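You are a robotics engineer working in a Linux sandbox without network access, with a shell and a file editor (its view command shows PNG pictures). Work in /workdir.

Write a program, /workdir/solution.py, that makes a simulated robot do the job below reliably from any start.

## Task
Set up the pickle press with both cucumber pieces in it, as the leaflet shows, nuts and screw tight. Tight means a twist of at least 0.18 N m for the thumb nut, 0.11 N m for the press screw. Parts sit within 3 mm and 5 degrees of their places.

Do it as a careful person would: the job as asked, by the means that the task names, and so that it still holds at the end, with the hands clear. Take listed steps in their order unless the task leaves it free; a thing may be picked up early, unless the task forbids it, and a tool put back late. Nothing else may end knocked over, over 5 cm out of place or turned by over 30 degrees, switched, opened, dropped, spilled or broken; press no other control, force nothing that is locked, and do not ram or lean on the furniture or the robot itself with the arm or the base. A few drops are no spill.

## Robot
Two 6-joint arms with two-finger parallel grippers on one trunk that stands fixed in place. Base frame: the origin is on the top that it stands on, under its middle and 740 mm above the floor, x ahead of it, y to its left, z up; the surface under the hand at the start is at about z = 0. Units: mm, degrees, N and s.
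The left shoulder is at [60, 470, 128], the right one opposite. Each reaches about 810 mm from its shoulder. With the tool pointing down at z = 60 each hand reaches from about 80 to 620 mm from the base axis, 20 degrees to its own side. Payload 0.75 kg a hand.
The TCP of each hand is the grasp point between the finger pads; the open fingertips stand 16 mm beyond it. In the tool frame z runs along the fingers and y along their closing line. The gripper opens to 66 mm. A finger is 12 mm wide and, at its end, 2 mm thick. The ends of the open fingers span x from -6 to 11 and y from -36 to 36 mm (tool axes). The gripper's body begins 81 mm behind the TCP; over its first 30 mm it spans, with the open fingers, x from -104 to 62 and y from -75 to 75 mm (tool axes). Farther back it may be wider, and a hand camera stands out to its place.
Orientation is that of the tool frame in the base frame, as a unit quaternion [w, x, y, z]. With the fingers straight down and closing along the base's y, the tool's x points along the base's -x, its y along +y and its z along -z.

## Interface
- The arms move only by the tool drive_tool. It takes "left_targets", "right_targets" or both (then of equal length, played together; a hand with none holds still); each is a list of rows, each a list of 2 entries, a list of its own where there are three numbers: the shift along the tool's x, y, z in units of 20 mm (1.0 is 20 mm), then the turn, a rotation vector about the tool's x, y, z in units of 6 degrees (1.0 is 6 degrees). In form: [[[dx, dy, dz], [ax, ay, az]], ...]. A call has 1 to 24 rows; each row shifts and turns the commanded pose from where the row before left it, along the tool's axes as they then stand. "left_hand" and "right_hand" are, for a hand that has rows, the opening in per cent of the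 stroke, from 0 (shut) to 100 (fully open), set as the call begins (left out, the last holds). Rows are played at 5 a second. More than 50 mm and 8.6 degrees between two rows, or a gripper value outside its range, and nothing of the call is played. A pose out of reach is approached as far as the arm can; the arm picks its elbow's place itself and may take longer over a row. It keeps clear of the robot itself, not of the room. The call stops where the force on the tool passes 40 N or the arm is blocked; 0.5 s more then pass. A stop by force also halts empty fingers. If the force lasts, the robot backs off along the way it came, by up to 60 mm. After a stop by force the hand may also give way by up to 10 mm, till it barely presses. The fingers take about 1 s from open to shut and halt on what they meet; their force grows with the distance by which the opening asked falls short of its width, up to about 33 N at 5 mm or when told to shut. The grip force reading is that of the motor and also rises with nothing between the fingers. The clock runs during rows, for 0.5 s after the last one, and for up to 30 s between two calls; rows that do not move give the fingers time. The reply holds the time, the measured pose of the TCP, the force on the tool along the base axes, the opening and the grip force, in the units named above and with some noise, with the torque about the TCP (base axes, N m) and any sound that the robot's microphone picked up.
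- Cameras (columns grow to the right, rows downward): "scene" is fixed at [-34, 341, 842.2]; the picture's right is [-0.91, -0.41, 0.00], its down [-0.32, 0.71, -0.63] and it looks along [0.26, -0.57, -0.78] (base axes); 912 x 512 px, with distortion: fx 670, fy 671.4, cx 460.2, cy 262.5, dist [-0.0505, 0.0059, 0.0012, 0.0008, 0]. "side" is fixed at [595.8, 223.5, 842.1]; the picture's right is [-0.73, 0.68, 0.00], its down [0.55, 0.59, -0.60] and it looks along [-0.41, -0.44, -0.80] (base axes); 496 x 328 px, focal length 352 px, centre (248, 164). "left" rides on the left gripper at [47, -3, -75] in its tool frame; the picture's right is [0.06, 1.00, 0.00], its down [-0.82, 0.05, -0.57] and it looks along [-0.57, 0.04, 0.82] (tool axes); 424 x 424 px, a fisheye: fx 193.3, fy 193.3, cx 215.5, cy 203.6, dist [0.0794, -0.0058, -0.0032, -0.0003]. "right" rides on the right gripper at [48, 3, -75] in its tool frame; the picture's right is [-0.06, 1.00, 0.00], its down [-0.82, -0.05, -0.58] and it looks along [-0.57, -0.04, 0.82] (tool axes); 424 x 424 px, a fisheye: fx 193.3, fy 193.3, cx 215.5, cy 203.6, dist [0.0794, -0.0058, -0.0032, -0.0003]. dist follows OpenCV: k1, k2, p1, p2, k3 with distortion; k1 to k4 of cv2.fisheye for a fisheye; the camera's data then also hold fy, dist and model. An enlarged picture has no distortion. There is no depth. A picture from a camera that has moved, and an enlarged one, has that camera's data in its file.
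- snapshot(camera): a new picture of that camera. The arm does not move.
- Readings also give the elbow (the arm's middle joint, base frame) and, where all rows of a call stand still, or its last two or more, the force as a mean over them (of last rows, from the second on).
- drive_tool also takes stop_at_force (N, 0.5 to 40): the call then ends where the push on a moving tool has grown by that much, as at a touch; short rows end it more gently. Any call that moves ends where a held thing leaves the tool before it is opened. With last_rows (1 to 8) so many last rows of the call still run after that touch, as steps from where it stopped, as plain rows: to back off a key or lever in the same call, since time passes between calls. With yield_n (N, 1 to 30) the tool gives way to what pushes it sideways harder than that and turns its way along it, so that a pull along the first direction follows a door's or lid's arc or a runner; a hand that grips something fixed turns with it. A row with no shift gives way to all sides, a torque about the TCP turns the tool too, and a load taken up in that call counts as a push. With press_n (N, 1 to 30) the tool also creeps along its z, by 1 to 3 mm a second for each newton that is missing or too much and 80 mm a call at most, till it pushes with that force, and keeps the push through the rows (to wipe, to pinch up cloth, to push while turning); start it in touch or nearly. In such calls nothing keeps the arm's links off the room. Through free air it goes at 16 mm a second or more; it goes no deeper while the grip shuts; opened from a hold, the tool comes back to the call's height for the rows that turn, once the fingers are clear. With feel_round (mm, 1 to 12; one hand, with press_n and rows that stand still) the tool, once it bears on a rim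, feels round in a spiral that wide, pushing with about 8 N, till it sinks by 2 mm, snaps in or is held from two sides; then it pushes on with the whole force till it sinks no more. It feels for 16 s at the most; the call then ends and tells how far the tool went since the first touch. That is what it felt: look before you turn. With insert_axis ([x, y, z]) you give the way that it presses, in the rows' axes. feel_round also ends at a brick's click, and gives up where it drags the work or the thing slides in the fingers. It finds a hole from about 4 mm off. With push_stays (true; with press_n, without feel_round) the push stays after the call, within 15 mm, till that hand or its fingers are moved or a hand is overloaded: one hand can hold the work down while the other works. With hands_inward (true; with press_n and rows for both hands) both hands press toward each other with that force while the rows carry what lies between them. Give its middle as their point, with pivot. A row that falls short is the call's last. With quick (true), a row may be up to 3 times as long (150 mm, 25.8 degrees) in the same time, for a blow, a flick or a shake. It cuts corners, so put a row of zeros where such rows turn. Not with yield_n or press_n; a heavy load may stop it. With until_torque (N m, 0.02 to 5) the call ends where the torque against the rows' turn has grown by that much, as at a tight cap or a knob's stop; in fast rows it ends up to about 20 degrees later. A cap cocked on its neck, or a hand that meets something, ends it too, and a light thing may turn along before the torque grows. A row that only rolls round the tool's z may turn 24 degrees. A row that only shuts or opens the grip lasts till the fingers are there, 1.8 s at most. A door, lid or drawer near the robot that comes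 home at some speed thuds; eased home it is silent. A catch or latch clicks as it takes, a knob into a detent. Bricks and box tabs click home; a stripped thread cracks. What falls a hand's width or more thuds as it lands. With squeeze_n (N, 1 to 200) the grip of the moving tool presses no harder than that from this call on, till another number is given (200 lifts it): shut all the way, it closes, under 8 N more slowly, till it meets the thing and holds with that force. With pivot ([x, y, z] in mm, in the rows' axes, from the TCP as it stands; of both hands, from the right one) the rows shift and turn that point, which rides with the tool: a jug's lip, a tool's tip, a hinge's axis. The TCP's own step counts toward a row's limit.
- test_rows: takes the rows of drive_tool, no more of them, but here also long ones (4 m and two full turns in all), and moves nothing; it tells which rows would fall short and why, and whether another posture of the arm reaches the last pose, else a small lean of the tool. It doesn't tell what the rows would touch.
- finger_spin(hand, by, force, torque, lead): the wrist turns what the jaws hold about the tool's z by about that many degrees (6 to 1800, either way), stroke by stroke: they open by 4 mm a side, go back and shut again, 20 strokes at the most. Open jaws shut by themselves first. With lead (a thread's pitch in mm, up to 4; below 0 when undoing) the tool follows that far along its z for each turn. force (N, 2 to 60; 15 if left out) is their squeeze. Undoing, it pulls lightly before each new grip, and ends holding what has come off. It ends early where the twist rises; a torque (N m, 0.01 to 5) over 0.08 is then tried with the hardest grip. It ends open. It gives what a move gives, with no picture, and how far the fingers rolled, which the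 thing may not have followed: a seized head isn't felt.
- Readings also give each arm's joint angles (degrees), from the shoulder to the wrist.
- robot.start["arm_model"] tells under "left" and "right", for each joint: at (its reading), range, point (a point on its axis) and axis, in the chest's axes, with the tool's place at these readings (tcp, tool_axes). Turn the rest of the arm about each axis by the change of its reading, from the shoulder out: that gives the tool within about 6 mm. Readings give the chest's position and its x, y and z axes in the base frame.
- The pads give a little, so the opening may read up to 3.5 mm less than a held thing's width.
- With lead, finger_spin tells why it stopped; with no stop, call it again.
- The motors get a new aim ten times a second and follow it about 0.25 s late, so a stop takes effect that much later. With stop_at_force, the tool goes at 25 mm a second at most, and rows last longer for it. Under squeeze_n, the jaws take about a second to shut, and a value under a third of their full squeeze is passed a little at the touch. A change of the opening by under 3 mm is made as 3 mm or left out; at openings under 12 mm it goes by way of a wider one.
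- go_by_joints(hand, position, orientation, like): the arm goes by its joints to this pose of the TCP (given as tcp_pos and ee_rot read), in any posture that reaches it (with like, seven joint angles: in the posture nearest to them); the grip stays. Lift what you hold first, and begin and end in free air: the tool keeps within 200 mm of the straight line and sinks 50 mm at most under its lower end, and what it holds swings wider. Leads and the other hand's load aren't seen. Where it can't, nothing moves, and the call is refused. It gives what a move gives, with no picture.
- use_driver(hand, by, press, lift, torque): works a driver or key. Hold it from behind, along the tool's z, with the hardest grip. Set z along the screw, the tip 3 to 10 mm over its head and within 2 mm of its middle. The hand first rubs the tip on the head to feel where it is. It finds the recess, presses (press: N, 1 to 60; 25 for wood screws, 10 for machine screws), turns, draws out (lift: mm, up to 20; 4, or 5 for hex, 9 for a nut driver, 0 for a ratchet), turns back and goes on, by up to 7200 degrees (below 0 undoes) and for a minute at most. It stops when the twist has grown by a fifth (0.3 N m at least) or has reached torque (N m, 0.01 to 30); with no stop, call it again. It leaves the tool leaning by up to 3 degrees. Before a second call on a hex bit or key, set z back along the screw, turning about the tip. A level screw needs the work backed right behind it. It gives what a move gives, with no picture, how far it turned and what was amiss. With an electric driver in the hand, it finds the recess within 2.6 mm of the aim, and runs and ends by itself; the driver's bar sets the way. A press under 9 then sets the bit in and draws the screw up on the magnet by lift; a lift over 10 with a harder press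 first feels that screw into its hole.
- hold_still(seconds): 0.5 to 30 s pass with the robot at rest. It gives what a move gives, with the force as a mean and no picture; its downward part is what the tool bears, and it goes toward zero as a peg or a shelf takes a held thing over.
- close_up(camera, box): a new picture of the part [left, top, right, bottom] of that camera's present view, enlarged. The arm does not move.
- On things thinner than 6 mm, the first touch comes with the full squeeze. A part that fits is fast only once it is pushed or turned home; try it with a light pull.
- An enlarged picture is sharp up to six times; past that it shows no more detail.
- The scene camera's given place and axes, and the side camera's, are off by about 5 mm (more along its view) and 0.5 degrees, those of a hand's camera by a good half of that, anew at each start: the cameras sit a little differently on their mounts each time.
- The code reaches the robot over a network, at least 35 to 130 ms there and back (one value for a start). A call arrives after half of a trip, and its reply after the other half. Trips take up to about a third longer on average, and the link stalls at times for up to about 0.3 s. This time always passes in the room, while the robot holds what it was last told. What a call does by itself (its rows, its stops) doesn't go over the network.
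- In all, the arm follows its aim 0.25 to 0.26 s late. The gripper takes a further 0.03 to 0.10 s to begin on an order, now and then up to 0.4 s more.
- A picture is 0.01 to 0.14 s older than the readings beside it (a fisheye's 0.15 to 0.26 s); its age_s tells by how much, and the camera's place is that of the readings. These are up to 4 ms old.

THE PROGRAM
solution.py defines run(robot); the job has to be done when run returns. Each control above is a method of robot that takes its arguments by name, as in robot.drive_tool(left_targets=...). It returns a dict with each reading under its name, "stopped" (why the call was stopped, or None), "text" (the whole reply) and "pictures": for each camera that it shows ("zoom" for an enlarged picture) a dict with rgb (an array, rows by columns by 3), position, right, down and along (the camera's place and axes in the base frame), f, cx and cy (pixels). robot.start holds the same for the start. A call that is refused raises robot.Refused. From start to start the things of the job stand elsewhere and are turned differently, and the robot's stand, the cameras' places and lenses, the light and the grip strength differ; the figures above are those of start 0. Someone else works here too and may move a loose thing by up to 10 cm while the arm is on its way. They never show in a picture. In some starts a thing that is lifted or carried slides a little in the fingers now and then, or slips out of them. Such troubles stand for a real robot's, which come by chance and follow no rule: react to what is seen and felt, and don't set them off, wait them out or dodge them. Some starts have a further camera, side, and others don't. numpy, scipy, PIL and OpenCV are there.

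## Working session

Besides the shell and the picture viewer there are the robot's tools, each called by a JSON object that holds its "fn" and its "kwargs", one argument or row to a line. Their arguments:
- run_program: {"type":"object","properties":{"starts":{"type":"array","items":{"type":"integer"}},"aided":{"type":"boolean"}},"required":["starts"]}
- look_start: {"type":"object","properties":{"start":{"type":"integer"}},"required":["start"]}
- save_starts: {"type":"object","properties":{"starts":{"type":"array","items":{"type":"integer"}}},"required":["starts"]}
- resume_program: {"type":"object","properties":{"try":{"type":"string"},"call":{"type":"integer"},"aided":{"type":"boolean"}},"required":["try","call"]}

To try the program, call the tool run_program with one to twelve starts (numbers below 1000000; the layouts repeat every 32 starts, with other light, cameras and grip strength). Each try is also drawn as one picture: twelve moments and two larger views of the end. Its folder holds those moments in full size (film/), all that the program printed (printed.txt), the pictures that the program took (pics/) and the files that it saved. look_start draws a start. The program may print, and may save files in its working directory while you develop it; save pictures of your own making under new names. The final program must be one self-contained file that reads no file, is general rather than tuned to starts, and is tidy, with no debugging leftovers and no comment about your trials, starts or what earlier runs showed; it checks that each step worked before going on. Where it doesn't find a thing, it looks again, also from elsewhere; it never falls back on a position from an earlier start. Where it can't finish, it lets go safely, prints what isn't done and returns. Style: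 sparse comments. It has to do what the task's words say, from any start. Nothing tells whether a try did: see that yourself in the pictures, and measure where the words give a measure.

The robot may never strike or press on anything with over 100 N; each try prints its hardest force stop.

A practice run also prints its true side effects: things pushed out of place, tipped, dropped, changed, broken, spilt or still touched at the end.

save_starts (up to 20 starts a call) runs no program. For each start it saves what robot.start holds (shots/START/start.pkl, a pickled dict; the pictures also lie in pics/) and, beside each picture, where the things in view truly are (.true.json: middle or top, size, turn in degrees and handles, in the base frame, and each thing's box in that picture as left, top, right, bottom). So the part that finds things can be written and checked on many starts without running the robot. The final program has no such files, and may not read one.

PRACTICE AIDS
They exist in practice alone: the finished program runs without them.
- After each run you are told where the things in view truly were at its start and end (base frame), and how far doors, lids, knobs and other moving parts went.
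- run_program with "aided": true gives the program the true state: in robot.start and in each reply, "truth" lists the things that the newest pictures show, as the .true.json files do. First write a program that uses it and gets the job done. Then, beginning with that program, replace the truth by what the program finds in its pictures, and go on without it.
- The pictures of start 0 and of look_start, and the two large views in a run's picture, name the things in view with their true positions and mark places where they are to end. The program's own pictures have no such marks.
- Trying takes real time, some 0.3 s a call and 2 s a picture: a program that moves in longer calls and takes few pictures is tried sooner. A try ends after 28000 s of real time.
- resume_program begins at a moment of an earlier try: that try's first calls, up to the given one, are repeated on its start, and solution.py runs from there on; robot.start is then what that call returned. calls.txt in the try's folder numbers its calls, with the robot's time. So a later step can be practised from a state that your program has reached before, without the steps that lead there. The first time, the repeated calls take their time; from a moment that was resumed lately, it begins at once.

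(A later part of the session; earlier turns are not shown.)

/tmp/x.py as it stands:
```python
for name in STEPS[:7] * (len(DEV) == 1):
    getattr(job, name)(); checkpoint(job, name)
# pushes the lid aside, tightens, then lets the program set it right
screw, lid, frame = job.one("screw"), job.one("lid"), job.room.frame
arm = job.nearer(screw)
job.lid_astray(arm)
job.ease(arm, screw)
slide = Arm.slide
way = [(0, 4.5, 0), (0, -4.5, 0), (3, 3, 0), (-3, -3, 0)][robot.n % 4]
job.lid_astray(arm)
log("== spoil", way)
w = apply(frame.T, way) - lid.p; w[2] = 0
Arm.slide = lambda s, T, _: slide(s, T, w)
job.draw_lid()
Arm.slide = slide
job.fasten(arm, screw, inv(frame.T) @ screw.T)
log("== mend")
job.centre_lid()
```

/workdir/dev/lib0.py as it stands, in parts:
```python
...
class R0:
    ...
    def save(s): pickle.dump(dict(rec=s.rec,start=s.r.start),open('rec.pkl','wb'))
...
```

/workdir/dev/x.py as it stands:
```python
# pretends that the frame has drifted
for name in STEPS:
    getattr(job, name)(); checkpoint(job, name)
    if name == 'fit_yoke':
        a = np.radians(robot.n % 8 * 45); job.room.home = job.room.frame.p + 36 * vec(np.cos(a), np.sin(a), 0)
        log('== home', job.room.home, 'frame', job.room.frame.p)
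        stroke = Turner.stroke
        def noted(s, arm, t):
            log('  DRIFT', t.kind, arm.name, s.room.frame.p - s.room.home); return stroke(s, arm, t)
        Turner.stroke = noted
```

View /tmp/a.png

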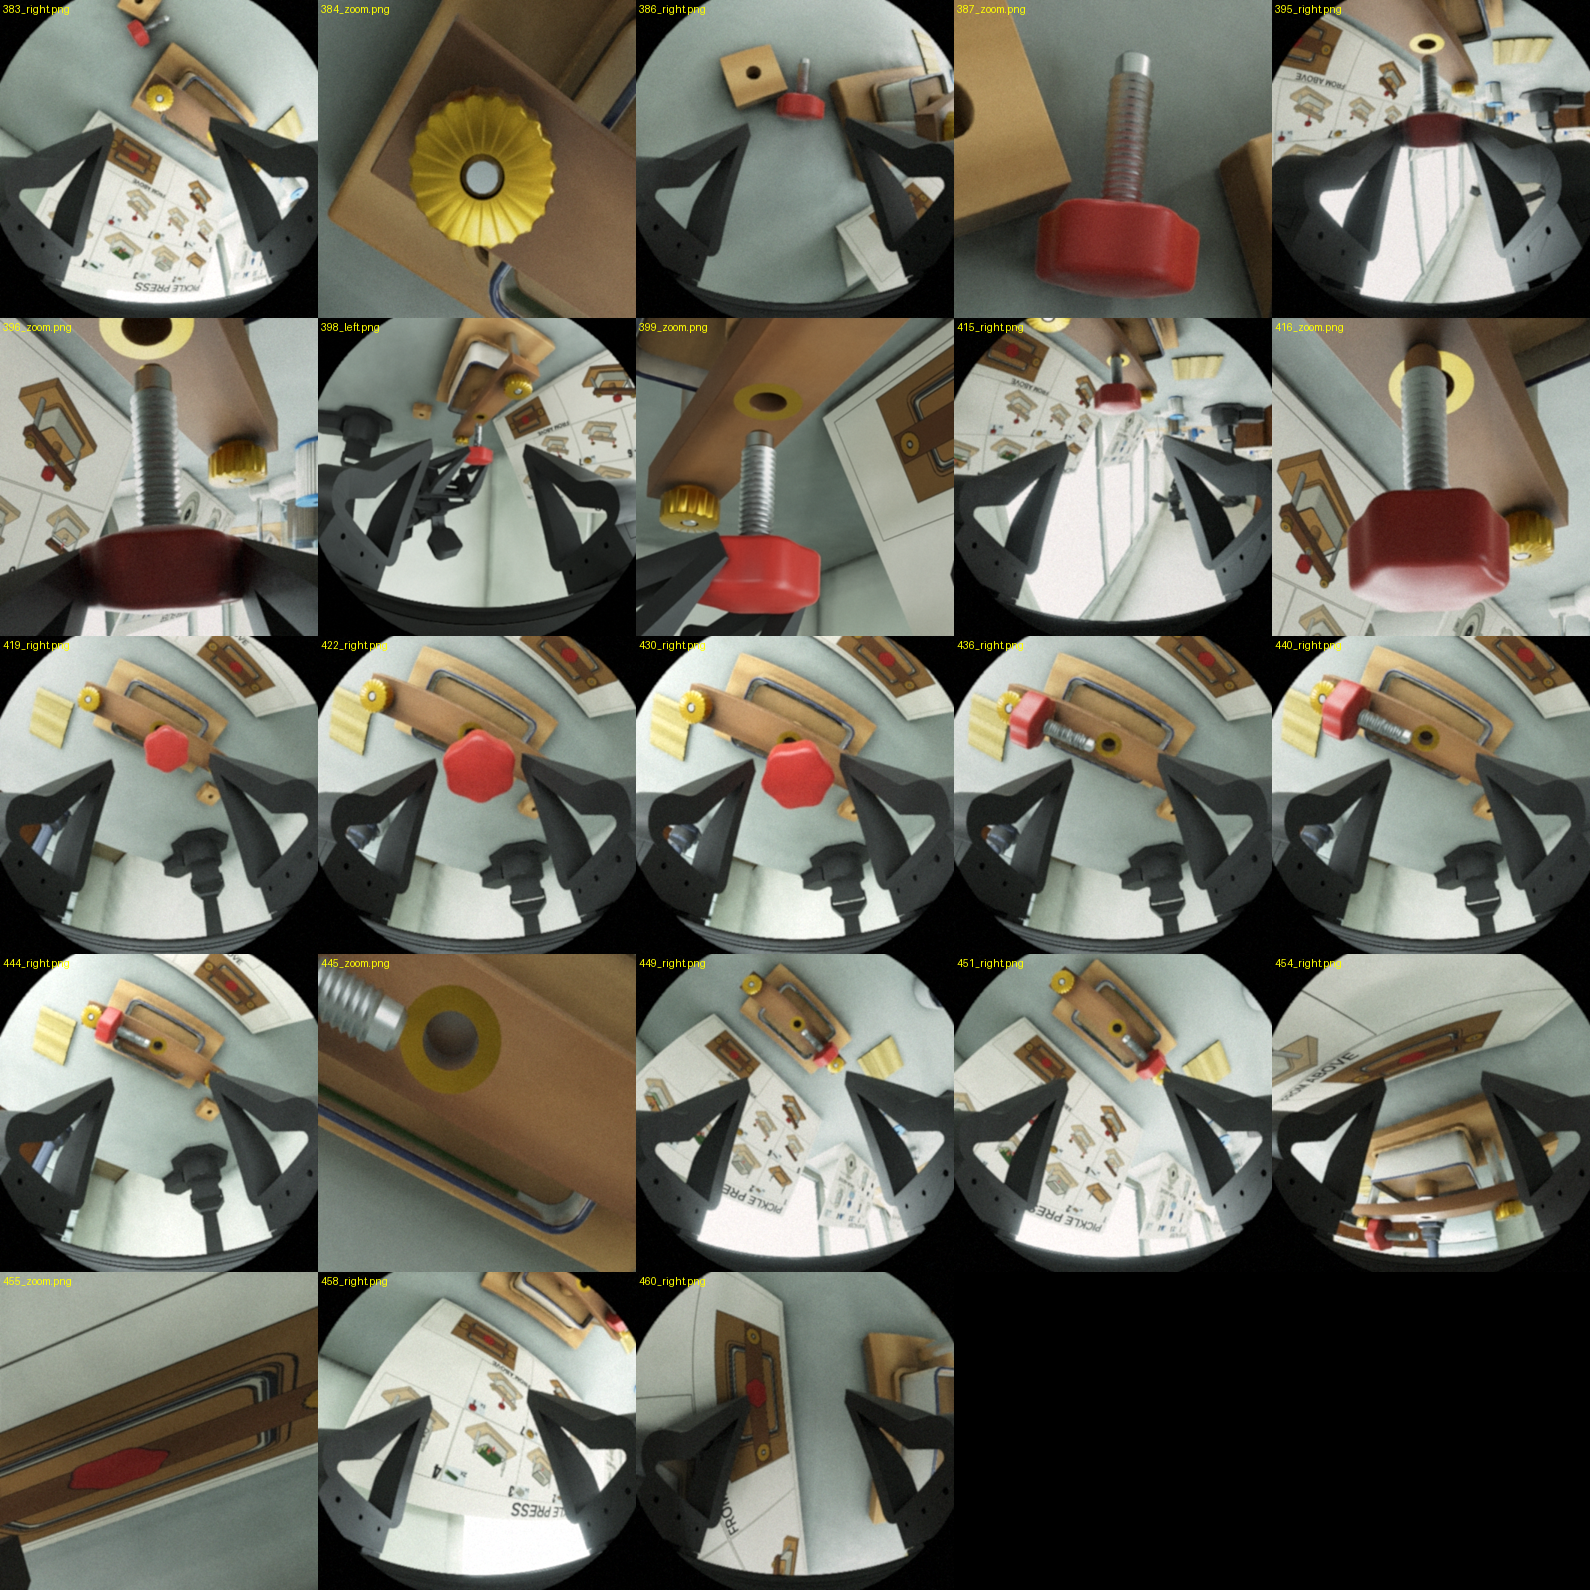

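```bash
cd /workdir; cat src/40_find.py src/30_fit.py; grep -n "SCREW" src/20_parts.py; sed -n 1,60p src/20_parts.py
```

```text
# ---------------------------------------------------------------- finding things

TABLE = (-60, 620, -620, 440)

# colour, height at which it shows, length, width, corner radius, turn after which it looks the same
PATTERNS = {
    "frame": ("wood", 16, 226, 132, 2, 180), "yoke": ("wood", 12, 216, 36, 1, 180), "lid": ("wood", 6, 118, 74, 8, 180),
    "stand": ("wood", 15, 51, 51, 1, 90), "board": ("straw", 6, 100, 112, 1, 180), "nut": ("brass", 11, 28, 28, 14, 0),
    "cucumber": ("green", 15, 98, 30, 4, 180), "screw": ("red", 21, 25, 41, 5, 180), "cartridge": ("blue", 75, 54, 54, 27, 0),
    "dish": ("bead", DISH_H - 1.5, DISH_L - 3, DISH_W - 3, 8.5, 180),
}


def colour_maps(view):
    """How much each pixel looks like each material, and which pixels show the table's things at all."""
    if view.colours is None:
        hue, sat, val = cv2.split(cv2.cvtColor(view.rgb / 255, cv2.COLOR_RGB2HSV))
        hue = (hue + 60) % 360 - 60

        def over(v, level, soft):
            return np.clip((v - level) / soft + 0.5, 0, 1)

        def shade(low, high, saturation):
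            return over(hue, low, 4) * over(-hue, -high, 4) * over(sat, saturation, 0.1) * over(val, 0.2, 0.1)

        size = 2 * int(max(2, view.f[0] / 80)) + 1
        red, blue = view.rgb[..., 0], view.rgb[..., 2]
        dark, cool = (cv2.morphologyEx(v, cv2.MORPH_BLACKHAT, np.ones((size, size))) for v in (red, red - blue))
        bead = over(dark, 12, 12) * over(cool, 5, 6) * over(blue - red, -10, 10)
        maps = dict(
            wood=shade(16, 40, 0.2), brass=shade(39, 60, 0.55), green=shade(72, 140, 0.22), red=shade(-18, 12, 0.35),
            straw=shade(41, 64, 0.22), blue=shade(190, 220, 0.42), bead=cv2.dilate(bead, np.ones((2, 2))),
            clear=(view.mask == 0) & ((val > 0.24) | (sat > 0.35)))
        view.colours = {name: np.uint8(share * 255) for name, share in maps.items()}
    return view.colours


def plan_view(views, colour, cells):
    """The share of a colour at these points, over all the views, and where any view sees them."""
    total = weight = np.zeros(cells.shape[:2], np.float32)
    for view in views:
        uv, maps, ray = view.project(cells), colour_maps(view), view.origin - cells
        steep = np.clip(unit(ray)[..., 2] - 0.45, 0, 1)
        w = view.inside(uv) * (sample(maps["clear"], uv) / 255) * steep * view.f[0] / norm(ray, axis=-1)
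        total, weight = total + w * sample(maps[colour], uv) / 255, weight + w
    return np.float32(total / (weight + 1e-6)), np.float32(weight > 0.01)


def candidates(kind, views, others, area, floor, count):
    """The likeliest places of a thing that lies on this floor: (score, x, y, yaw)."""
    colour, height, length, width, r, period = PATTERNS[kind]
    cell = 2.5 if kind == "dish" else np.clip(length / 30, 2.5, 5)
    x, y = np.meshgrid(np.arange(area[0], area[1], cell), np.arange(area[2], area[3], cell), indexing="ij")
    cells = np.dstack([x, y, np.full_like(x, floor + height)])
    share, seen = plan_view(views, colour, cells)
    for other in others:
        if other.kind in PATTERNS and other.kind != "dish" and floor < 1 and other.p[2] < 30:
            level = cells * (1, 1, 0) + (0, 0, other.p[2] + (other.kind not in ("cucumber", "screw")))
            if other.kind != "board" or kind == "nut":
                seen *= other.distance(level) > 1
    half = int((np.hypot(length, width) / 2 + 14) / cell)
    grid = np.dstack([*np.mgrid[-half:half + 1, -half:half + 1] * cell, np.zeros((2 * half + 1,) * 2)])
    best, turned = np.full_like(share, -1), np.zeros_like(share)
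    for yaw in np.arange(0, period or 1, 5 if length > 100 else 9):
        d = prism_distance(apply(turn(z=-yaw), grid), (length, width, r, -999, 999, 0, 0))
        inner, outer = (np.abs(d) < 2.2, np.abs(np.abs(d) - 9) < 3) if kind == "dish" else (d < -1, np.abs(d - 8) < 4)
        (a, na), (b, nb) = ([cv2.filter2D(m, -1, np.float32(k / k.sum()), borderType=cv2.BORDER_CONSTANT)
                             for m in (share * seen, seen)] for k in (inner, outer))
        score = a / np.maximum(na, 0.7) - b / np.maximum(nb, 0.3)
        turned[score > best] = yaw
        best = np.maximum(best, score)
    out = []
    while len(out) < count and best.max() > 0.15:
        i = np.unravel_index(best.argmax(), best.shape)
        out.append((best[i], x[i], y[i], turned[i]))
        best[np.hypot(x - x[i], y - y[i]) < max(0.7 * min(length, width), 0.3 * length)] = -1
    return out


def lying(kind, x, y, floor, yaw, fallen):
    """The ways in which a thing may lie whose colour shows at this place."""
    if kind == "nut" and fallen:
        ways = [(flat(x, y, floor, yaw), RESTING)] + [
            (flat(x, y, floor + 13, way) @ turn(y=90) @ shift(z=-9), RESTING) for way in range(0, 360, 30)]
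    elif kind == "cucumber":
        ways = [(flat(x, y, floor + CUCUMBER_R + 1, yaw) @ turn(y=90), vec(30, 30, 3, 4, 4, 20))]
    elif kind == "screw":
        ways = [(flat(x, y, floor + 21, yaw + flip) @ turn(y=-lean), vec(30, 30, 1, 1.5, 1.5, 20))
                for flip in (0, 180) for lean in (90, 68)] + [(shift(x, y, floor + KNOB_HALF) @ turn(x=180), RESTING)]
    else:
        ways = [(flat(x, y, floor, yaw), RESTING)]
    return [Thing(kind, T, sigma) for T, sigma in ways]


def best_views(views, thing, count):
    def worth(view):
        uv = view.project(thing.p + np.mgrid[-1:2, -1:2, 0:1].reshape(3, -1).T * min(PATTERNS[thing.kind][2:4]) / 2)
        return view.shows(uv).mean() * view.f[0] / norm(view.origin - thing.p) * unit(view.origin - thing.p)[2]
    return sorted(views, key=worth, reverse=True)[:count]


def find(kind, views, others=(), area=TABLE, floor=0.0, count=4, fallen=False):
    """Things of this kind whose outlines fit the views, the most convincing first."""
    found = []
    for score, x, y, yaw in candidates(kind, views, others, area, floor, count):
        ways = lying(kind, x, y, floor, yaw, fallen)
        for thing in ways:
            fit(best_views(views, thing, 4), [thing], (8, 4, 2), others)
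            if kind == "nut" and thing.support > 0.75:
                break
        thing = max(ways, key=lambda t: t.support)
        thing.score = score
        if thing.support > 0.35 and thing.seen >= 12 and norm(thing.p[:2] - (x, y)) < 20:
            found.append(thing)
    return sorted(found, key=lambda t: -t.score * t.support)


def right_way(view, nut):
    """The pose of a nut that lies flat, turned over if need be: only its underside shows the round hub."""
    middle = apply(nut.T, (0, 0, NUT_H / 2))
    if 45 < tilt(nut.T) < 135 or unit(view.origin - middle)[2] < 0.75:
        return nut.T
    r, a = np.mgrid[6.3:10.5:0.3, 0:2 * np.pi:0.036]
    face = sample(view.rgb, view.project(middle + np.dstack([r * np.cos(a), r * np.sin(a), 0 * r + NUT_H / 2])))
    hub = np.abs(np.diff(face, axis=0)).mean() > 1.35 * np.abs(np.diff(face, axis=1)).mean()
    return nut.T if hub == (tilt(nut.T) > 90) else nut.T @ shift(z=NUT_H) @ turn(x=180)


# ---------------------------------------------------------------- fitting outlines to pictures

SLACK = vec(0.15, 0.15, 0.15, 0.06, 0.06, 0.06)  # how far one view may lie off what its arm's figures say


def hidden(P, origin, thing, others):
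    """Which points lie behind something, seen from origin."""
    d = origin - P
    steps = np.minimum(np.geomspace(2.5, 160, 26)[None, :], norm(d, axis=1)[:, None])
    Q = P[:, None] + unit(d)[:, None] * steps[..., None]
    out = thing.distance(Q).min(1) < -1.0
    for other in others:
        if other is not thing and other.distance(P).min() < 160:
            out |= other.distance(Q).min(1) < 0.5
    return out


def strength(profile, look, step, width):
    """How much the colours along each search line look like the wanted edge, place by place."""
    lag = int(round((1 if look in ("steel", "tip", "bead", "dark", "hole") else 1.5) / step))
    rise = np.roll(profile, -lag, 1) - np.roll(profile, lag, 1)
    rise /= np.clip(profile.mean((1, 2), keepdims=True) / 120, 0.5, 1)
    if look in ("steel", "tip"):
        return norm(rise, axis=2) * 0.6
    rise = rise @ np.float32(LOOKS[look])
    if look == "bead":
        half, at = np.round(np.maximum(width, 2) / 2 / step).astype(int)[:, None], np.arange(rise.shape[1])
        inner, outer = (np.take_along_axis(rise, (at + s * half) % len(at), 1) for s in (-1, 1))
        return 1.5 * np.sqrt(np.maximum(-inner, 0) * np.maximum(outer, 0))
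    return rise


def match_edges(view, thing, reach, others):
    """Finds the thing's edges within reach (mm) of where its pose puts them."""
    mask = view.mask * (thing.kind != "fingers")
    groups = [g for g in thing.edges(view.origin) if len(g[0]) and (g[3] != "tip" or reach < 3.1)]
    if not groups:
        return None
    local, tangent, outward = (np.vstack([g[k] for g in groups]) for k in range(3))
    group = np.concatenate([np.full(len(g[0]), k) for k, g in enumerate(groups)])
    P, R = apply(thing.T, local), thing.T[:3, :3]
    uv = view.project(P)
    keep = view.inside(uv)
    if keep.any():
        keep[keep] = (sample(mask, uv[keep][:, None])[:, 0] == 0) & ~hidden(P[keep], view.origin, thing, others)
    if keep.sum() < 4:
        return None
    local, P, uv, group = local[keep], P[keep], uv[keep], group[keep]
    along = (view.project(P + 0.1 * tangent[keep] @ R.T) - uv) * 10
    normal = unit(along[:, ::-1] * (1, -1))
    normal *= np.sign(((view.project(P + 0.1 * outward[keep] @ R.T) - uv) * normal).sum(1))[:, None]
    across = unit(np.cross(P - view.origin, tangent[keep] @ R.T))
    scale = norm(view.project(P + 0.1 * across) - uv, axis=1) * 10
    span = float(np.clip(reach * np.median(scale), 1.5, 70))
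    step = 0.5 if span < 10 else 1.0
    pad = 3 + (1.6 * scale.max() if thing.kind == "dish" else 0)
    s = np.arange(-int((span + pad) / step), int((span + pad) / step) + 1) * step
    lines = uv[:, None] + s[None, :, None] * normal[:, None]
    profile = sum(sample(view.rgb, lines + k * unit(along)[:, None]) for k in (-1, 0, 1)) / 3
    score = np.zeros(lines.shape[:2], np.float32)
    for k, g in enumerate(groups):
        if (group == k).any():
            score[group == k] = strength(profile[group == k], g[3], step, 3 * scale[group == k])
    peak = (score >= np.roll(score, 1, 1)) & (score > np.roll(score, -1, 1)) & (np.abs(s) <= span)
    peak &= view.inside(lines) & (sample(mask, lines) == 0)
    best = np.clip((score * peak * (1 - 0.5 * (s / span) ** 2)).argmax(1), 1, len(s) - 2)
    a, b, c = (score[np.arange(len(best)), best + k] for k in (-1, 0, 1))
    offset = s[best] + step * np.clip((a - c) / (2 * (a - 2 * b + c) - 1e-6), -0.5, 0.5)
    found = (b > 11) & peak[np.arange(len(best)), best]
    lobed = np.array([g[3] == "red" for g in groups])[group]
    noise, near = np.hypot(0.9, scale * np.where(lobed, LOBES, 0.3)), np.hypot(1, scale * np.where(lobed, LOBES, 0.8))
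    return dict(view=view, thing=thing, local=local, target=uv + offset[:, None] * normal, normal=normal,
                found=found, scale=scale, span=span, noise=noise, near=near, group=group)


def scan(view, thing, others, reach, step, yaws=(0,)):
    """The thing's pose, shifted and turned on its floor, in which its edges best meet those of the picture."""
    groups = [g for g in thing.edges(view.origin) if g[3] in LOOKS]
    local, outward = (np.vstack([g[k] for g in groups]) for k in (0, 2))
    looks = np.vstack([np.tile(np.float32(LOOKS[g[3]]), (len(g[0]), 1)) for g in groups])
    keep = np.flatnonzero(~hidden(apply(thing.T, local), view.origin, thing, others))
    keep, best = keep[::1 + len(keep) // 70], (0, thing.T)
    shifts = np.mgrid[-reach:reach + 0.1:step, -reach:reach + 0.1:step, 0:1].reshape(3, -1).T
    for yaw in yaws if len(keep) else ():
        T = nudge(thing.T, vec(0, 0, 0, 0, 0, yaw))
        inner, outer = (view.project(apply(T, local[keep] + s * outward[keep]) + shifts[:, None]) for s in (-step, step))
        rise = ((sample(view.rgb, outer) - sample(view.rgb, inner)) * looks[keep]).sum(-1)
        score = (np.clip(rise, -10, 35) * (view.shows(inner) & view.shows(outer))).sum(1)
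        best = max(best, (score.max(), pose(shifts[score.argmax()]) @ T), key=lambda b: b[0])
    return best[1]


def misses(m):
    return ((m["view"].project(apply(m["thing"].T, m["local"])) - m["target"]) * m["normal"]).sum(1)


def fit(views, things, reaches, others=(), calibrate=False):
    """Moves the things (and, if asked, the cameras) until their edges lie on those of the pictures."""
    loose = list(views) if calibrate else []
    rigs = list({id(v.rig): v.rig for v in loose}.values())
    at, size = {}, 0
    for item in list(things) + loose + rigs:
        at[id(item)] = slice(size, size + (14 if isinstance(item, Rig) else 6))
        size = at[id(item)].stop
    begin = [t.T for t in things]
    sigma = np.concatenate([t.sigma for t in things] + [SLACK] * len(loose) + [r.sigma for r in rigs])
    axes = np.eye(size)
    for t in things:
        axes[at[id(t)], at[id(t)]] = np.kron(np.eye(2), t.axes)
    prior = axes @ np.diag(sigma ** -2.0) @ axes.T
    for reach in reaches:
        matches = [match_edges(v, t, reach, others) for v in views for t in things]
        matches = [m for m in matches if m]
        for narrow in (2, 3.5, 5):
            drift = np.concatenate([between(T, t.T) for T, t in zip(begin, things)] + [v.slack for v in loose]
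                                   + [r.x - r.mean for r in rigs])
            H, g = prior.copy(), prior @ drift
            by_rig = {id(v): v.rig.jacobian(v.q) for v in loose}
            for m in matches:
                view, thing = m["view"], m["thing"]
                P = apply(thing.T, m["local"])
                uv, r = view.project(P), misses(m)
                pull = np.column_stack([((view.project(P + 0.05 * e) - uv) * m["normal"]).sum(1) * 20 for e in np.eye(3)])
                J = np.zeros((len(P), size))
                J[:, at[id(thing)]] = np.hstack([pull, np.radians(np.cross(P - thing.p, pull))])
                if calibrate:
                    J[:, at[id(view)]] = by_view = -np.hstack([pull, np.radians(np.cross(P - view.origin, pull))])
                    J[:, at[id(view.rig)]] = by_view @ by_rig[id(view)]
                w = m["found"] / (1 + (r / np.maximum(m["span"] / narrow, 0.6 * m["noise"])) ** 2) ** 2 / m["noise"] ** 2
                H += J.T @ (J * w[:, None])
                g += J.T @ (w * r)
            move = -np.linalg.solve(H, g)
            for t in things:
                t.T = nudge(t.T, move[at[id(t)]])
            for r in rigs:
                r.x = r.x + move[at[id(r)]]
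            for v in loose:
                v.slack = v.slack + move[at[id(v)]]
            for v in views:
                v.place()
    for t in things:
        good = [m["found"] & (np.abs(misses(m)) < m["near"]) for m in matches if m["thing"] is t]
        t.seen = int(sum(g.sum() for g in good))
        t.support = t.seen / max(1, sum(len(g) for g in good))
    return matches
8:KNOB_HALF, LOBES, SCREW_TIP = 9.0, 1.4, -51.0
9:NUT_START, NUT_END, SCREW_START, SCREW_END = 115.0, 108.0, 154.0, 137.0
21:    "screw": [(42, 42, 21, -KNOB_HALF, KNOB_HALF, 0, 0), (12, 12, 6, SCREW_TIP, -KNOB_HALF, 0, 0)],
120:        return [flanks(eye, 5.8, SCREW_TIP + 9, -12, "steel"), end_arc(eye, 3.8, SCREW_TIP + 0.7, -1, "tip"),


# ---------------------------------------------------------------- the parts

BASE_TOP, SEAT_Z, SEAT_TOP, SHOULDER_Z, STUD_TOP, POST_X = 20.0, 22.0, 28.0, 92.0, 124.0, 90.0
DISH_L, DISH_W, DISH_H, DISH_WALL, DISH_FLOOR = 130.0, 85.0, 50.0, 3.0, 4.0
CUCUMBER_R, LID_H, YOKE_H, NUT_H, HUB_H, STAND_H = 15.0, 30.0, 16.0, 16.0, 4.0, 22.0
KNOB_HALF, LOBES, SCREW_TIP = 9.0, 1.4, -51.0
NUT_START, NUT_END, SCREW_START, SCREW_END = 115.0, 108.0, 154.0, 137.0

# Solids are upright prisms: length, width, corner radius, bottom, top, x of the middle, wall.
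SOLIDS = {
    "frame": [(224, 130, 2, 0, BASE_TOP, 0, 0), (147, 102, 12, BASE_TOP, SEAT_TOP, 0, 6)]
    + [(16, 16, 8, BASE_TOP, SHOULDER_Z, x, 0) for x in (-POST_X, POST_X)]
    + [(8, 8, 4, SHOULDER_Z, STUD_TOP, x, 0) for x in (-POST_X, POST_X)],
    "dish": [(DISH_L, DISH_W, 10, 0, DISH_H, 0, DISH_WALL), (DISH_L, DISH_W, 10, 0, DISH_FLOOR, 0, 0)],
    "cucumber": [(30, 30, 15, -50, 50, 0, 0)],
    "lid": [(118, 73, 8, 0, 8, 0, 0), (28, 28, 14, 8, LID_H, 0, 0)],
    "yoke": [(216, 34, 1, 0, YOKE_H, 0, 0)],
    "nut": [(28, 28, 14, HUB_H, NUT_H, 0, 0), (17, 17, 8.5, 0, HUB_H, 0, 0)],
    "screw": [(42, 42, 21, -KNOB_HALF, KNOB_HALF, 0, 0), (12, 12, 6, SCREW_TIP, -KNOB_HALF, 0, 0)],
    "stand": [(48, 48, 1, 0, STAND_H, 0, 0)],
    "board": [(100, 112, 1, 0, 9, 0, 0)],
    "cartridge": [(54, 54, 27, 0, 75, 0, 0)],
}


def prism_distance(P, solid):
    length, width, r, bottom, top, x, wall = solid
    a, b = np.abs(P[..., 0] - x) - length / 2 + r, np.abs(P[..., 1]) - width / 2 + r
    side = np.hypot(np.maximum(a, 0), np.maximum(b, 0)) + np.minimum(np.maximum(a, b), 0) - r
    if wall:
        side = np.abs(side + wall / 2) - wall / 2
    up = np.maximum(bottom - P[..., 2], P[..., 2] - top)
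    return np.hypot(np.maximum(side, 0), np.maximum(up, 0)) + np.minimum(np.maximum(side, up), 0)


@lru_cache(maxsize=None)
def rim_points(length, width, r, step=4.0):
    """Points round a rounded rectangle, with their outward normals."""
    points, normals = [], []
    for k in range(4):
        a, b = (length / 2, width / 2) if k % 2 == 0 else (width / 2, length / 2)
        n, m = int(2 * (b - r) / step), (int(np.clip(r / 2, 4, 7)) if r > 2.5 else 0)
        arc = (np.arange(m) + 0.5) * np.pi / 2 / max(m, 1)
        out = np.column_stack([np.cos(arc), np.sin(arc), 0 * arc])
        side = np.column_stack([np.full(n, a), ((np.arange(n) + 0.5) / max(n, 1) * 2 - 1) * (b - r), np.zeros(n)])
        R = turn(z=90 * k)
        points.append(apply(R, np.vstack([side, vec(a - r, b - r, 0) + r * out])))
        normals.append(apply(R, np.vstack([np.tile(vec(1, 0, 0), (n, 1)), out])))
    return np.vstack(points), np.vstack(normals)


# An edge is (points, tangents, outward directions, look); the look says what changes across it.

def loop(length, width, r, z, look, x=0.0):
    P, N = rim_points(length, width, r)
    return P + (x, 0, z), np.cross((0, 0, 1), N), N, look
```

```bash
cd /workdir; cat dev/hooks.py dev/trial.py dev/build.py; cat dev/sum.sh; ls runs | tail -40
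```

```text
# development only: logging, recording, checkpoints
import pickle, sys, time, traceback, copyreg, types
np.set_printoptions(precision=2,suppress=True,linewidth=200)
_log=open('log.txt','w'); _T=[0.0]; _TR=[]
def log(*a): print(f'[{_T[0]:6.1f}]',*a,file=_log,flush=True)
class Tape:
    def __init__(s,robot): s.r=robot; s.start=robot.start; s.Refused=robot.Refused; s.n=0; s.f=open('tape.pkl','wb'); s.put('start',{},robot.start)
    def put(s,name,k,r):
        r=dict(r); r['pictures']={c:dict(p,rgb=cv2.imencode('.png',np.asarray(p['rgb']))[1]) for c,p in (r.get('pictures') or {}).items()}
        pickle.dump((name,k,r),s.f); s.f.flush()
    def __getattr__(s,name):
        if name.startswith('__'): raise AttributeError(name)
        def call(**k):
            try: r=getattr(s.r,name)(**k)
            except s.Refused as e: log('REFUSED',name,e); s.put(name,k,dict(refused=str(e))); raise
            s.n+=1; _T[0]=r.get('time',_T[0]) or _T[0]; s.put(name,k,r)
            if r.get('truth'): _TR[:]=r['truth'] if isinstance(r['truth'],list) else r['truth']['things']
            if r.get('stopped'): log('STOPPED',name,r['stopped'])
            odd=[l for l in r['text'].splitlines() if not l.startswith(('left_','right_','chest','time','hardest press','stops so far','stopped in','left joints allow','right joints allow'))]
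            if odd and name not in('snapshot','close_up'): log('  >',name,s.n,'|',' / '.join(odd))
            return r
        return call
Arm.force=property(lambda s:vec(*s.reply[s.name+'_force']))
_fr=open('friction.txt','w')
_play=Arm.play
def play(s,legs,*a,**k):
    q0=s.q; r=_play(s,legs,*a,**k)
    print(s.name,int(k.get('learn',True) and r and s.aim_known),int(bool(s.held)),*np.r_[q0,legs[-1][-1],s.aim,s.q,s.way,s.force].round(3),file=_fr,flush=True)
    return r
Arm.play=play
_settle=Arm.settle
def settle(s,T,tol,*a,**k):
    tip=k.get('tip',vec(0,0,16)); e=s.miss(T,tip)[0]; n=s.robot.n; r=_settle(s,T,tol,*a,**k)
    if s.robot.n>n: log('  settle',e[:3],'->',s.miss(T,tip)[0],s.robot.n-n,r)
    return r
Arm.settle=settle
def wrap(cls,name,say):
    f=getattr(cls,name) if cls else globals()[name]
    def g(*a,**k):
        try: r=f(*a,**k)
        except Exception as e: log('!!',name,type(e).__name__,e,traceback.extract_tb(e.__traceback__)[-1].lineno); raise
        m=say(r,*a,**k)
        if m is not None: log(m)
        return r
    if cls: setattr(cls,name,staticmethod(g) if isinstance(cls.__dict__.get(name),staticmethod) else g)
    else: globals()[name]=g
def _p(t): return f"{t.kind} {t.p} h{heading(t.T[:3,2 if t.kind in('cucumber','screw') else 0]):.1f} t{tilt(t.T):.1f} s{t.support:.2f}/{t.seen}"+_tr(t)
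def _tr(t):
    c=[x for x in _TR if t.kind in x['name'] and (t.kind!='screw' or 'stand' not in x['name'])]
    if not c: return ''
    x=min(c,key=lambda x:norm(x['centre']-t.p)); return f" TRUE {x['centre']} {x.get('yaw')} {x.get('tilt','')}"
wrap(None,'plan',lambda m,arms,room,t,*a:f'PLAN {t.kind} {t.p} {m.arm.name} final={m.final} cost {m.cost:.1f} lean {180-tilt(t.T@m.grip.G):.0f} G {m.grip.G[:3,3]} goal {m.goal[:3,3]} tilt {tilt(t.T):.0f}>{tilt(m.goal):.0f}' if m.arm else 'PLAN none')
wrap(Handler,'drag',lambda r,s,t:f'  DRAG #{s.robot.n} {_p(t)}')
wrap(Handler,'refit',lambda r,s,v,t,*a,**k:f'  refit #{s.robot.n} {r} {_p(t)}')
wrap(Handler,'spot',lambda r,s,t,*a:f'  spot #{s.robot.n} {r} {_p(t)}')
wrap(Handler,'pick',lambda r,s,arm,t,g:f'  picked #{s.robot.n} w {arm.width} off {between(inv(g.G),inv(arm.grasp))}')
wrap(Handler,'inspect',lambda r,s,arm,g:f'  inspect #{s.robot.n} w {arm.width} off {between(inv(g.G),inv(arm.grasp))} {_p(arm.held)}')
wrap(Handler,'lower',lambda r,s,arm,goal,*a,**k:f'  lower #{s.robot.n} {between(goal,arm.held.T)} F {arm.force}')
wrap(Job,'lies_flat',lambda r,s,arm,t:f'  lies_flat #{s.robot.n} {r} {apply(inv(s.one("dish").T),t.p)}')
wrap(Job,'lid_astray',lambda r,s,arm:f'  ASTRAY #{s.robot.n} {r:.2f} dish {apply(inv(s.room.frame.T),s.one("dish").p)} lid {apply(inv(s.room.frame.T),s.one("lid").p)} yaw {(between(s.room.frame.T,s.one("lid").T)[5]+90)%180-90:.1f}')
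_dip=Arm.dip
def dip(s,T,tip):
    if sys._getframe(1).f_code.co_name=='slide': log('    dip from',apply(s.T,tip),'to',apply(T,tip),'F',s.force)
    return _dip(s,T,tip)
Arm.dip=dip
wrap(Arm,'slide',lambda r,s,T,way:f'  SLIDE #{s.robot.n} {s.name} way {way} at {apply(s.T,(0,0,16))} F {s.force} lean {180-tilt(T):.0f}')
wrap(Handler,'check',lambda r,s,*a,**k:f'  check #{s.robot.n} {r}')
def checkpoint(job,name):
    pickle.dump({a.name:a.rig.x for a in job.arms},open('rigs.pkl','wb'))
    parts=job.room.parts; job.arms[0].drive([STILL])
    st=dict(parts=[dict(vars(t)) for t in parts],placed=[parts.index(t) for t in job.placed],n=job.robot.n,
        arms=[{k:(dict(vars(v)) if k=='rig' else parts.index(v) if k=='held' and v else v) for k,v in vars(a).items() if k not in('robot','room','grip')} for a in job.arms])
    pickle.dump(st,open(f'ck_{name}.pkl','wb')); log('== checkpoint',name,'call',job.robot.n)
def restore(robot,path):
    st=pickle.load(open(path,'rb')); _T[0]=robot.start['time']; new=lambda c,d:(lambda o:(vars(o).update(d),o)[1])(c.__new__(c))
    job=Job.__new__(Job); job.robot=robot; job.room=room=Room(); job.views=[]; job.guide=None; room.parts=[new(Thing,dict(d,solids=SOLIDS[d['kind']])) for d in st['parts']]; room.frame=room.all('frame')[0]; room.home=room.frame.p.copy()
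    job.placed=[room.parts[i] for i in st['placed']]; job.arms=[]; robot.n=st['n']
    for d in st['arms']:
        a=new(Arm,dict(d,failures=[])); a.rig=new(Rig,d['rig']); a.robot=robot; a.room=room; job.arms.append(a)
        if a.held is not None: a.held=room.parts[a.held]
    pickle.dump({a.name:a.rig.x for a in job.arms},open('rigs.pkl','wb')); open('base.txt','w').write(f'{DEV[1]} {robot.n}')
    return job
wrap(Arm,'sink',lambda r,s,T,tip=vec(0,0,16),*a:f'  sink {r} {s.miss(T,tip)[0][:3]} F {s.force}')
wrap(Handler,'witness',lambda r,s,arm,v:f'  witness #{s.robot.n} off {between(inv(arm.grip.G),inv(arm.grasp))} {_p(arm.held)}')
wrap(Turner,'tighten',lambda r,s,arm,t:f'  TIGHTEN #{arm.robot.n} {r} q5 {arm.q[5]:.0f} M {arm.twist} lag {arm.aim[5]-arm.q[5]:.2f} w {arm.width}')
wrap(Turner,'stroke',lambda r,s,arm,t:f'  stroke {r} {arm.T[:3,3]} q5 {arm.q[5]:.0f} M {arm.twist} w {arm.width} F {arm.force}')
wrap(Handler,'find_frame',lambda r,s,arm:f'  FIND_FRAME #{s.robot.n} {_p(s.room.frame)}')
exec(compile(open('/workdir/dev/trial.py').read(),'trial','exec'))
STEPS=['survey','seat_dish','load_cucumbers','lay_lid','fit_yoke','tighten_nuts','tighten_screw','centre_lid']
def run(robot):
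    """DEV = [last step] or [last step, run to resume, checkpoint]; last step 'x' runs dev/x.py"""
    t0=time.time(); robot=Tape(robot); steps=STEPS[:STEPS.index(DEV[0])+1] if DEV and DEV[0]!='x' else STEPS
    if len(DEV)>3:
        def far(o):
            st=pickle.load(open(f'/workdir/runs/{o[0]}/ck_{o[1]}.pkl','rb'))['arms']
            return sum(norm(vec(*d['reply'][d['name']+'_tcp_pos'])-robot.start[d['name']+'_tcp_pos']) for d in st)
        DEV[1:]=min(zip(DEV[1::2],DEV[2::2]),key=far); log('resumed',DEV); steps=STEPS[:min(7,STEPS.index(DEV[2])+2)] if DEV[0]=='survey' else steps
    if len(DEV)>1: job=restore(robot,f'/workdir/runs/{DEV[1]}/ck_{DEV[2]}.pkl'); steps=steps[STEPS.index(DEV[2])+1:]
    else: job=Job(robot)
    try:
        if DEV and DEV[0]=='x': exec(compile(open('/workdir/dev/x.py').read(),'x','exec'),dict(globals(),job=job,robot=robot)); steps=[]
        for name in steps:
            getattr(job,name)()
            if name=='survey':
                for a in job.arms: log(a.name,a.rig.x)
                for t in job.room.parts: log(_p(t),round(float(t.score),2))
            checkpoint(job,name)
        for a in job.arms: job.park(a)
    except Exception: log(traceback.format_exc())
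    log('wall',round(time.time()-t0))
import glob,sys
s=''.join(open(f).read() for f in sorted(glob.glob('/workdir/src/*.py')))
if len(sys.argv)<2 or sys.argv[1]!='final':
    s+='\n\nDEV = %r\nexec(compile(open("/workdir/dev/hooks.py").read(), "hooks", "exec"))\n'%(sys.argv[1:],)
compile(s,'solution.py','exec'); open('/workdir/solution.py','w').write(s); print(len(s.splitlines()),'lines')
#!/bin/bash
# irregular events of a batch
for r in /workdir/runs/$1_*; do echo "== $(basename $r) $(grep TIGHTEN $r/log.txt | awk '{for(i=1;i<=NF;i++) if($i=="M") printf "%s ",$(i+1)}')"; grep -E "!!|left the tool|force on|blocked|REFUSED|FIND_FRAME|DRAG|leant|PLAN none|spot #" $r/log.txt | cut -c1-130; done
059_start152
059_start153
059_start154
059_start155
059_start156
059_start157
059_start158
059_start159
060_start160
060_start161
060_start162
060_start163
060_start164
060_start165
060_start166
060_start167
060_start168
060_start169
060_start170
060_start171
061_start113
061_start131
061_start148
061_start152
061_start160
061_start161
061_start167
061_start170
062_start172
062_start173
062_start174
062_start175
062_start176
062_start177
062_start178
062_start179
062_start180
062_start181
062_start182
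062_start183
```

```bash
cd /workdir; python3 - <<'E'
from PIL import Image
fs=['396_zoom','399_zoom','416_zoom','422_right','430_right','436_right']
im=Image.new('RGB',(1650,1100))
for i,f in enumerate(fs):
    a=Image.open(f'runs/062_start177/pics/{f}.png').convert('RGB')
    if 'right' in f: a=a.crop((110,50,310,250))
    im.paste(a.resize((550,550),Image.LANCZOS),(i%3*550,i//3*550))
im.save('/tmp/a.png')
E
```

```text
(no output)
```

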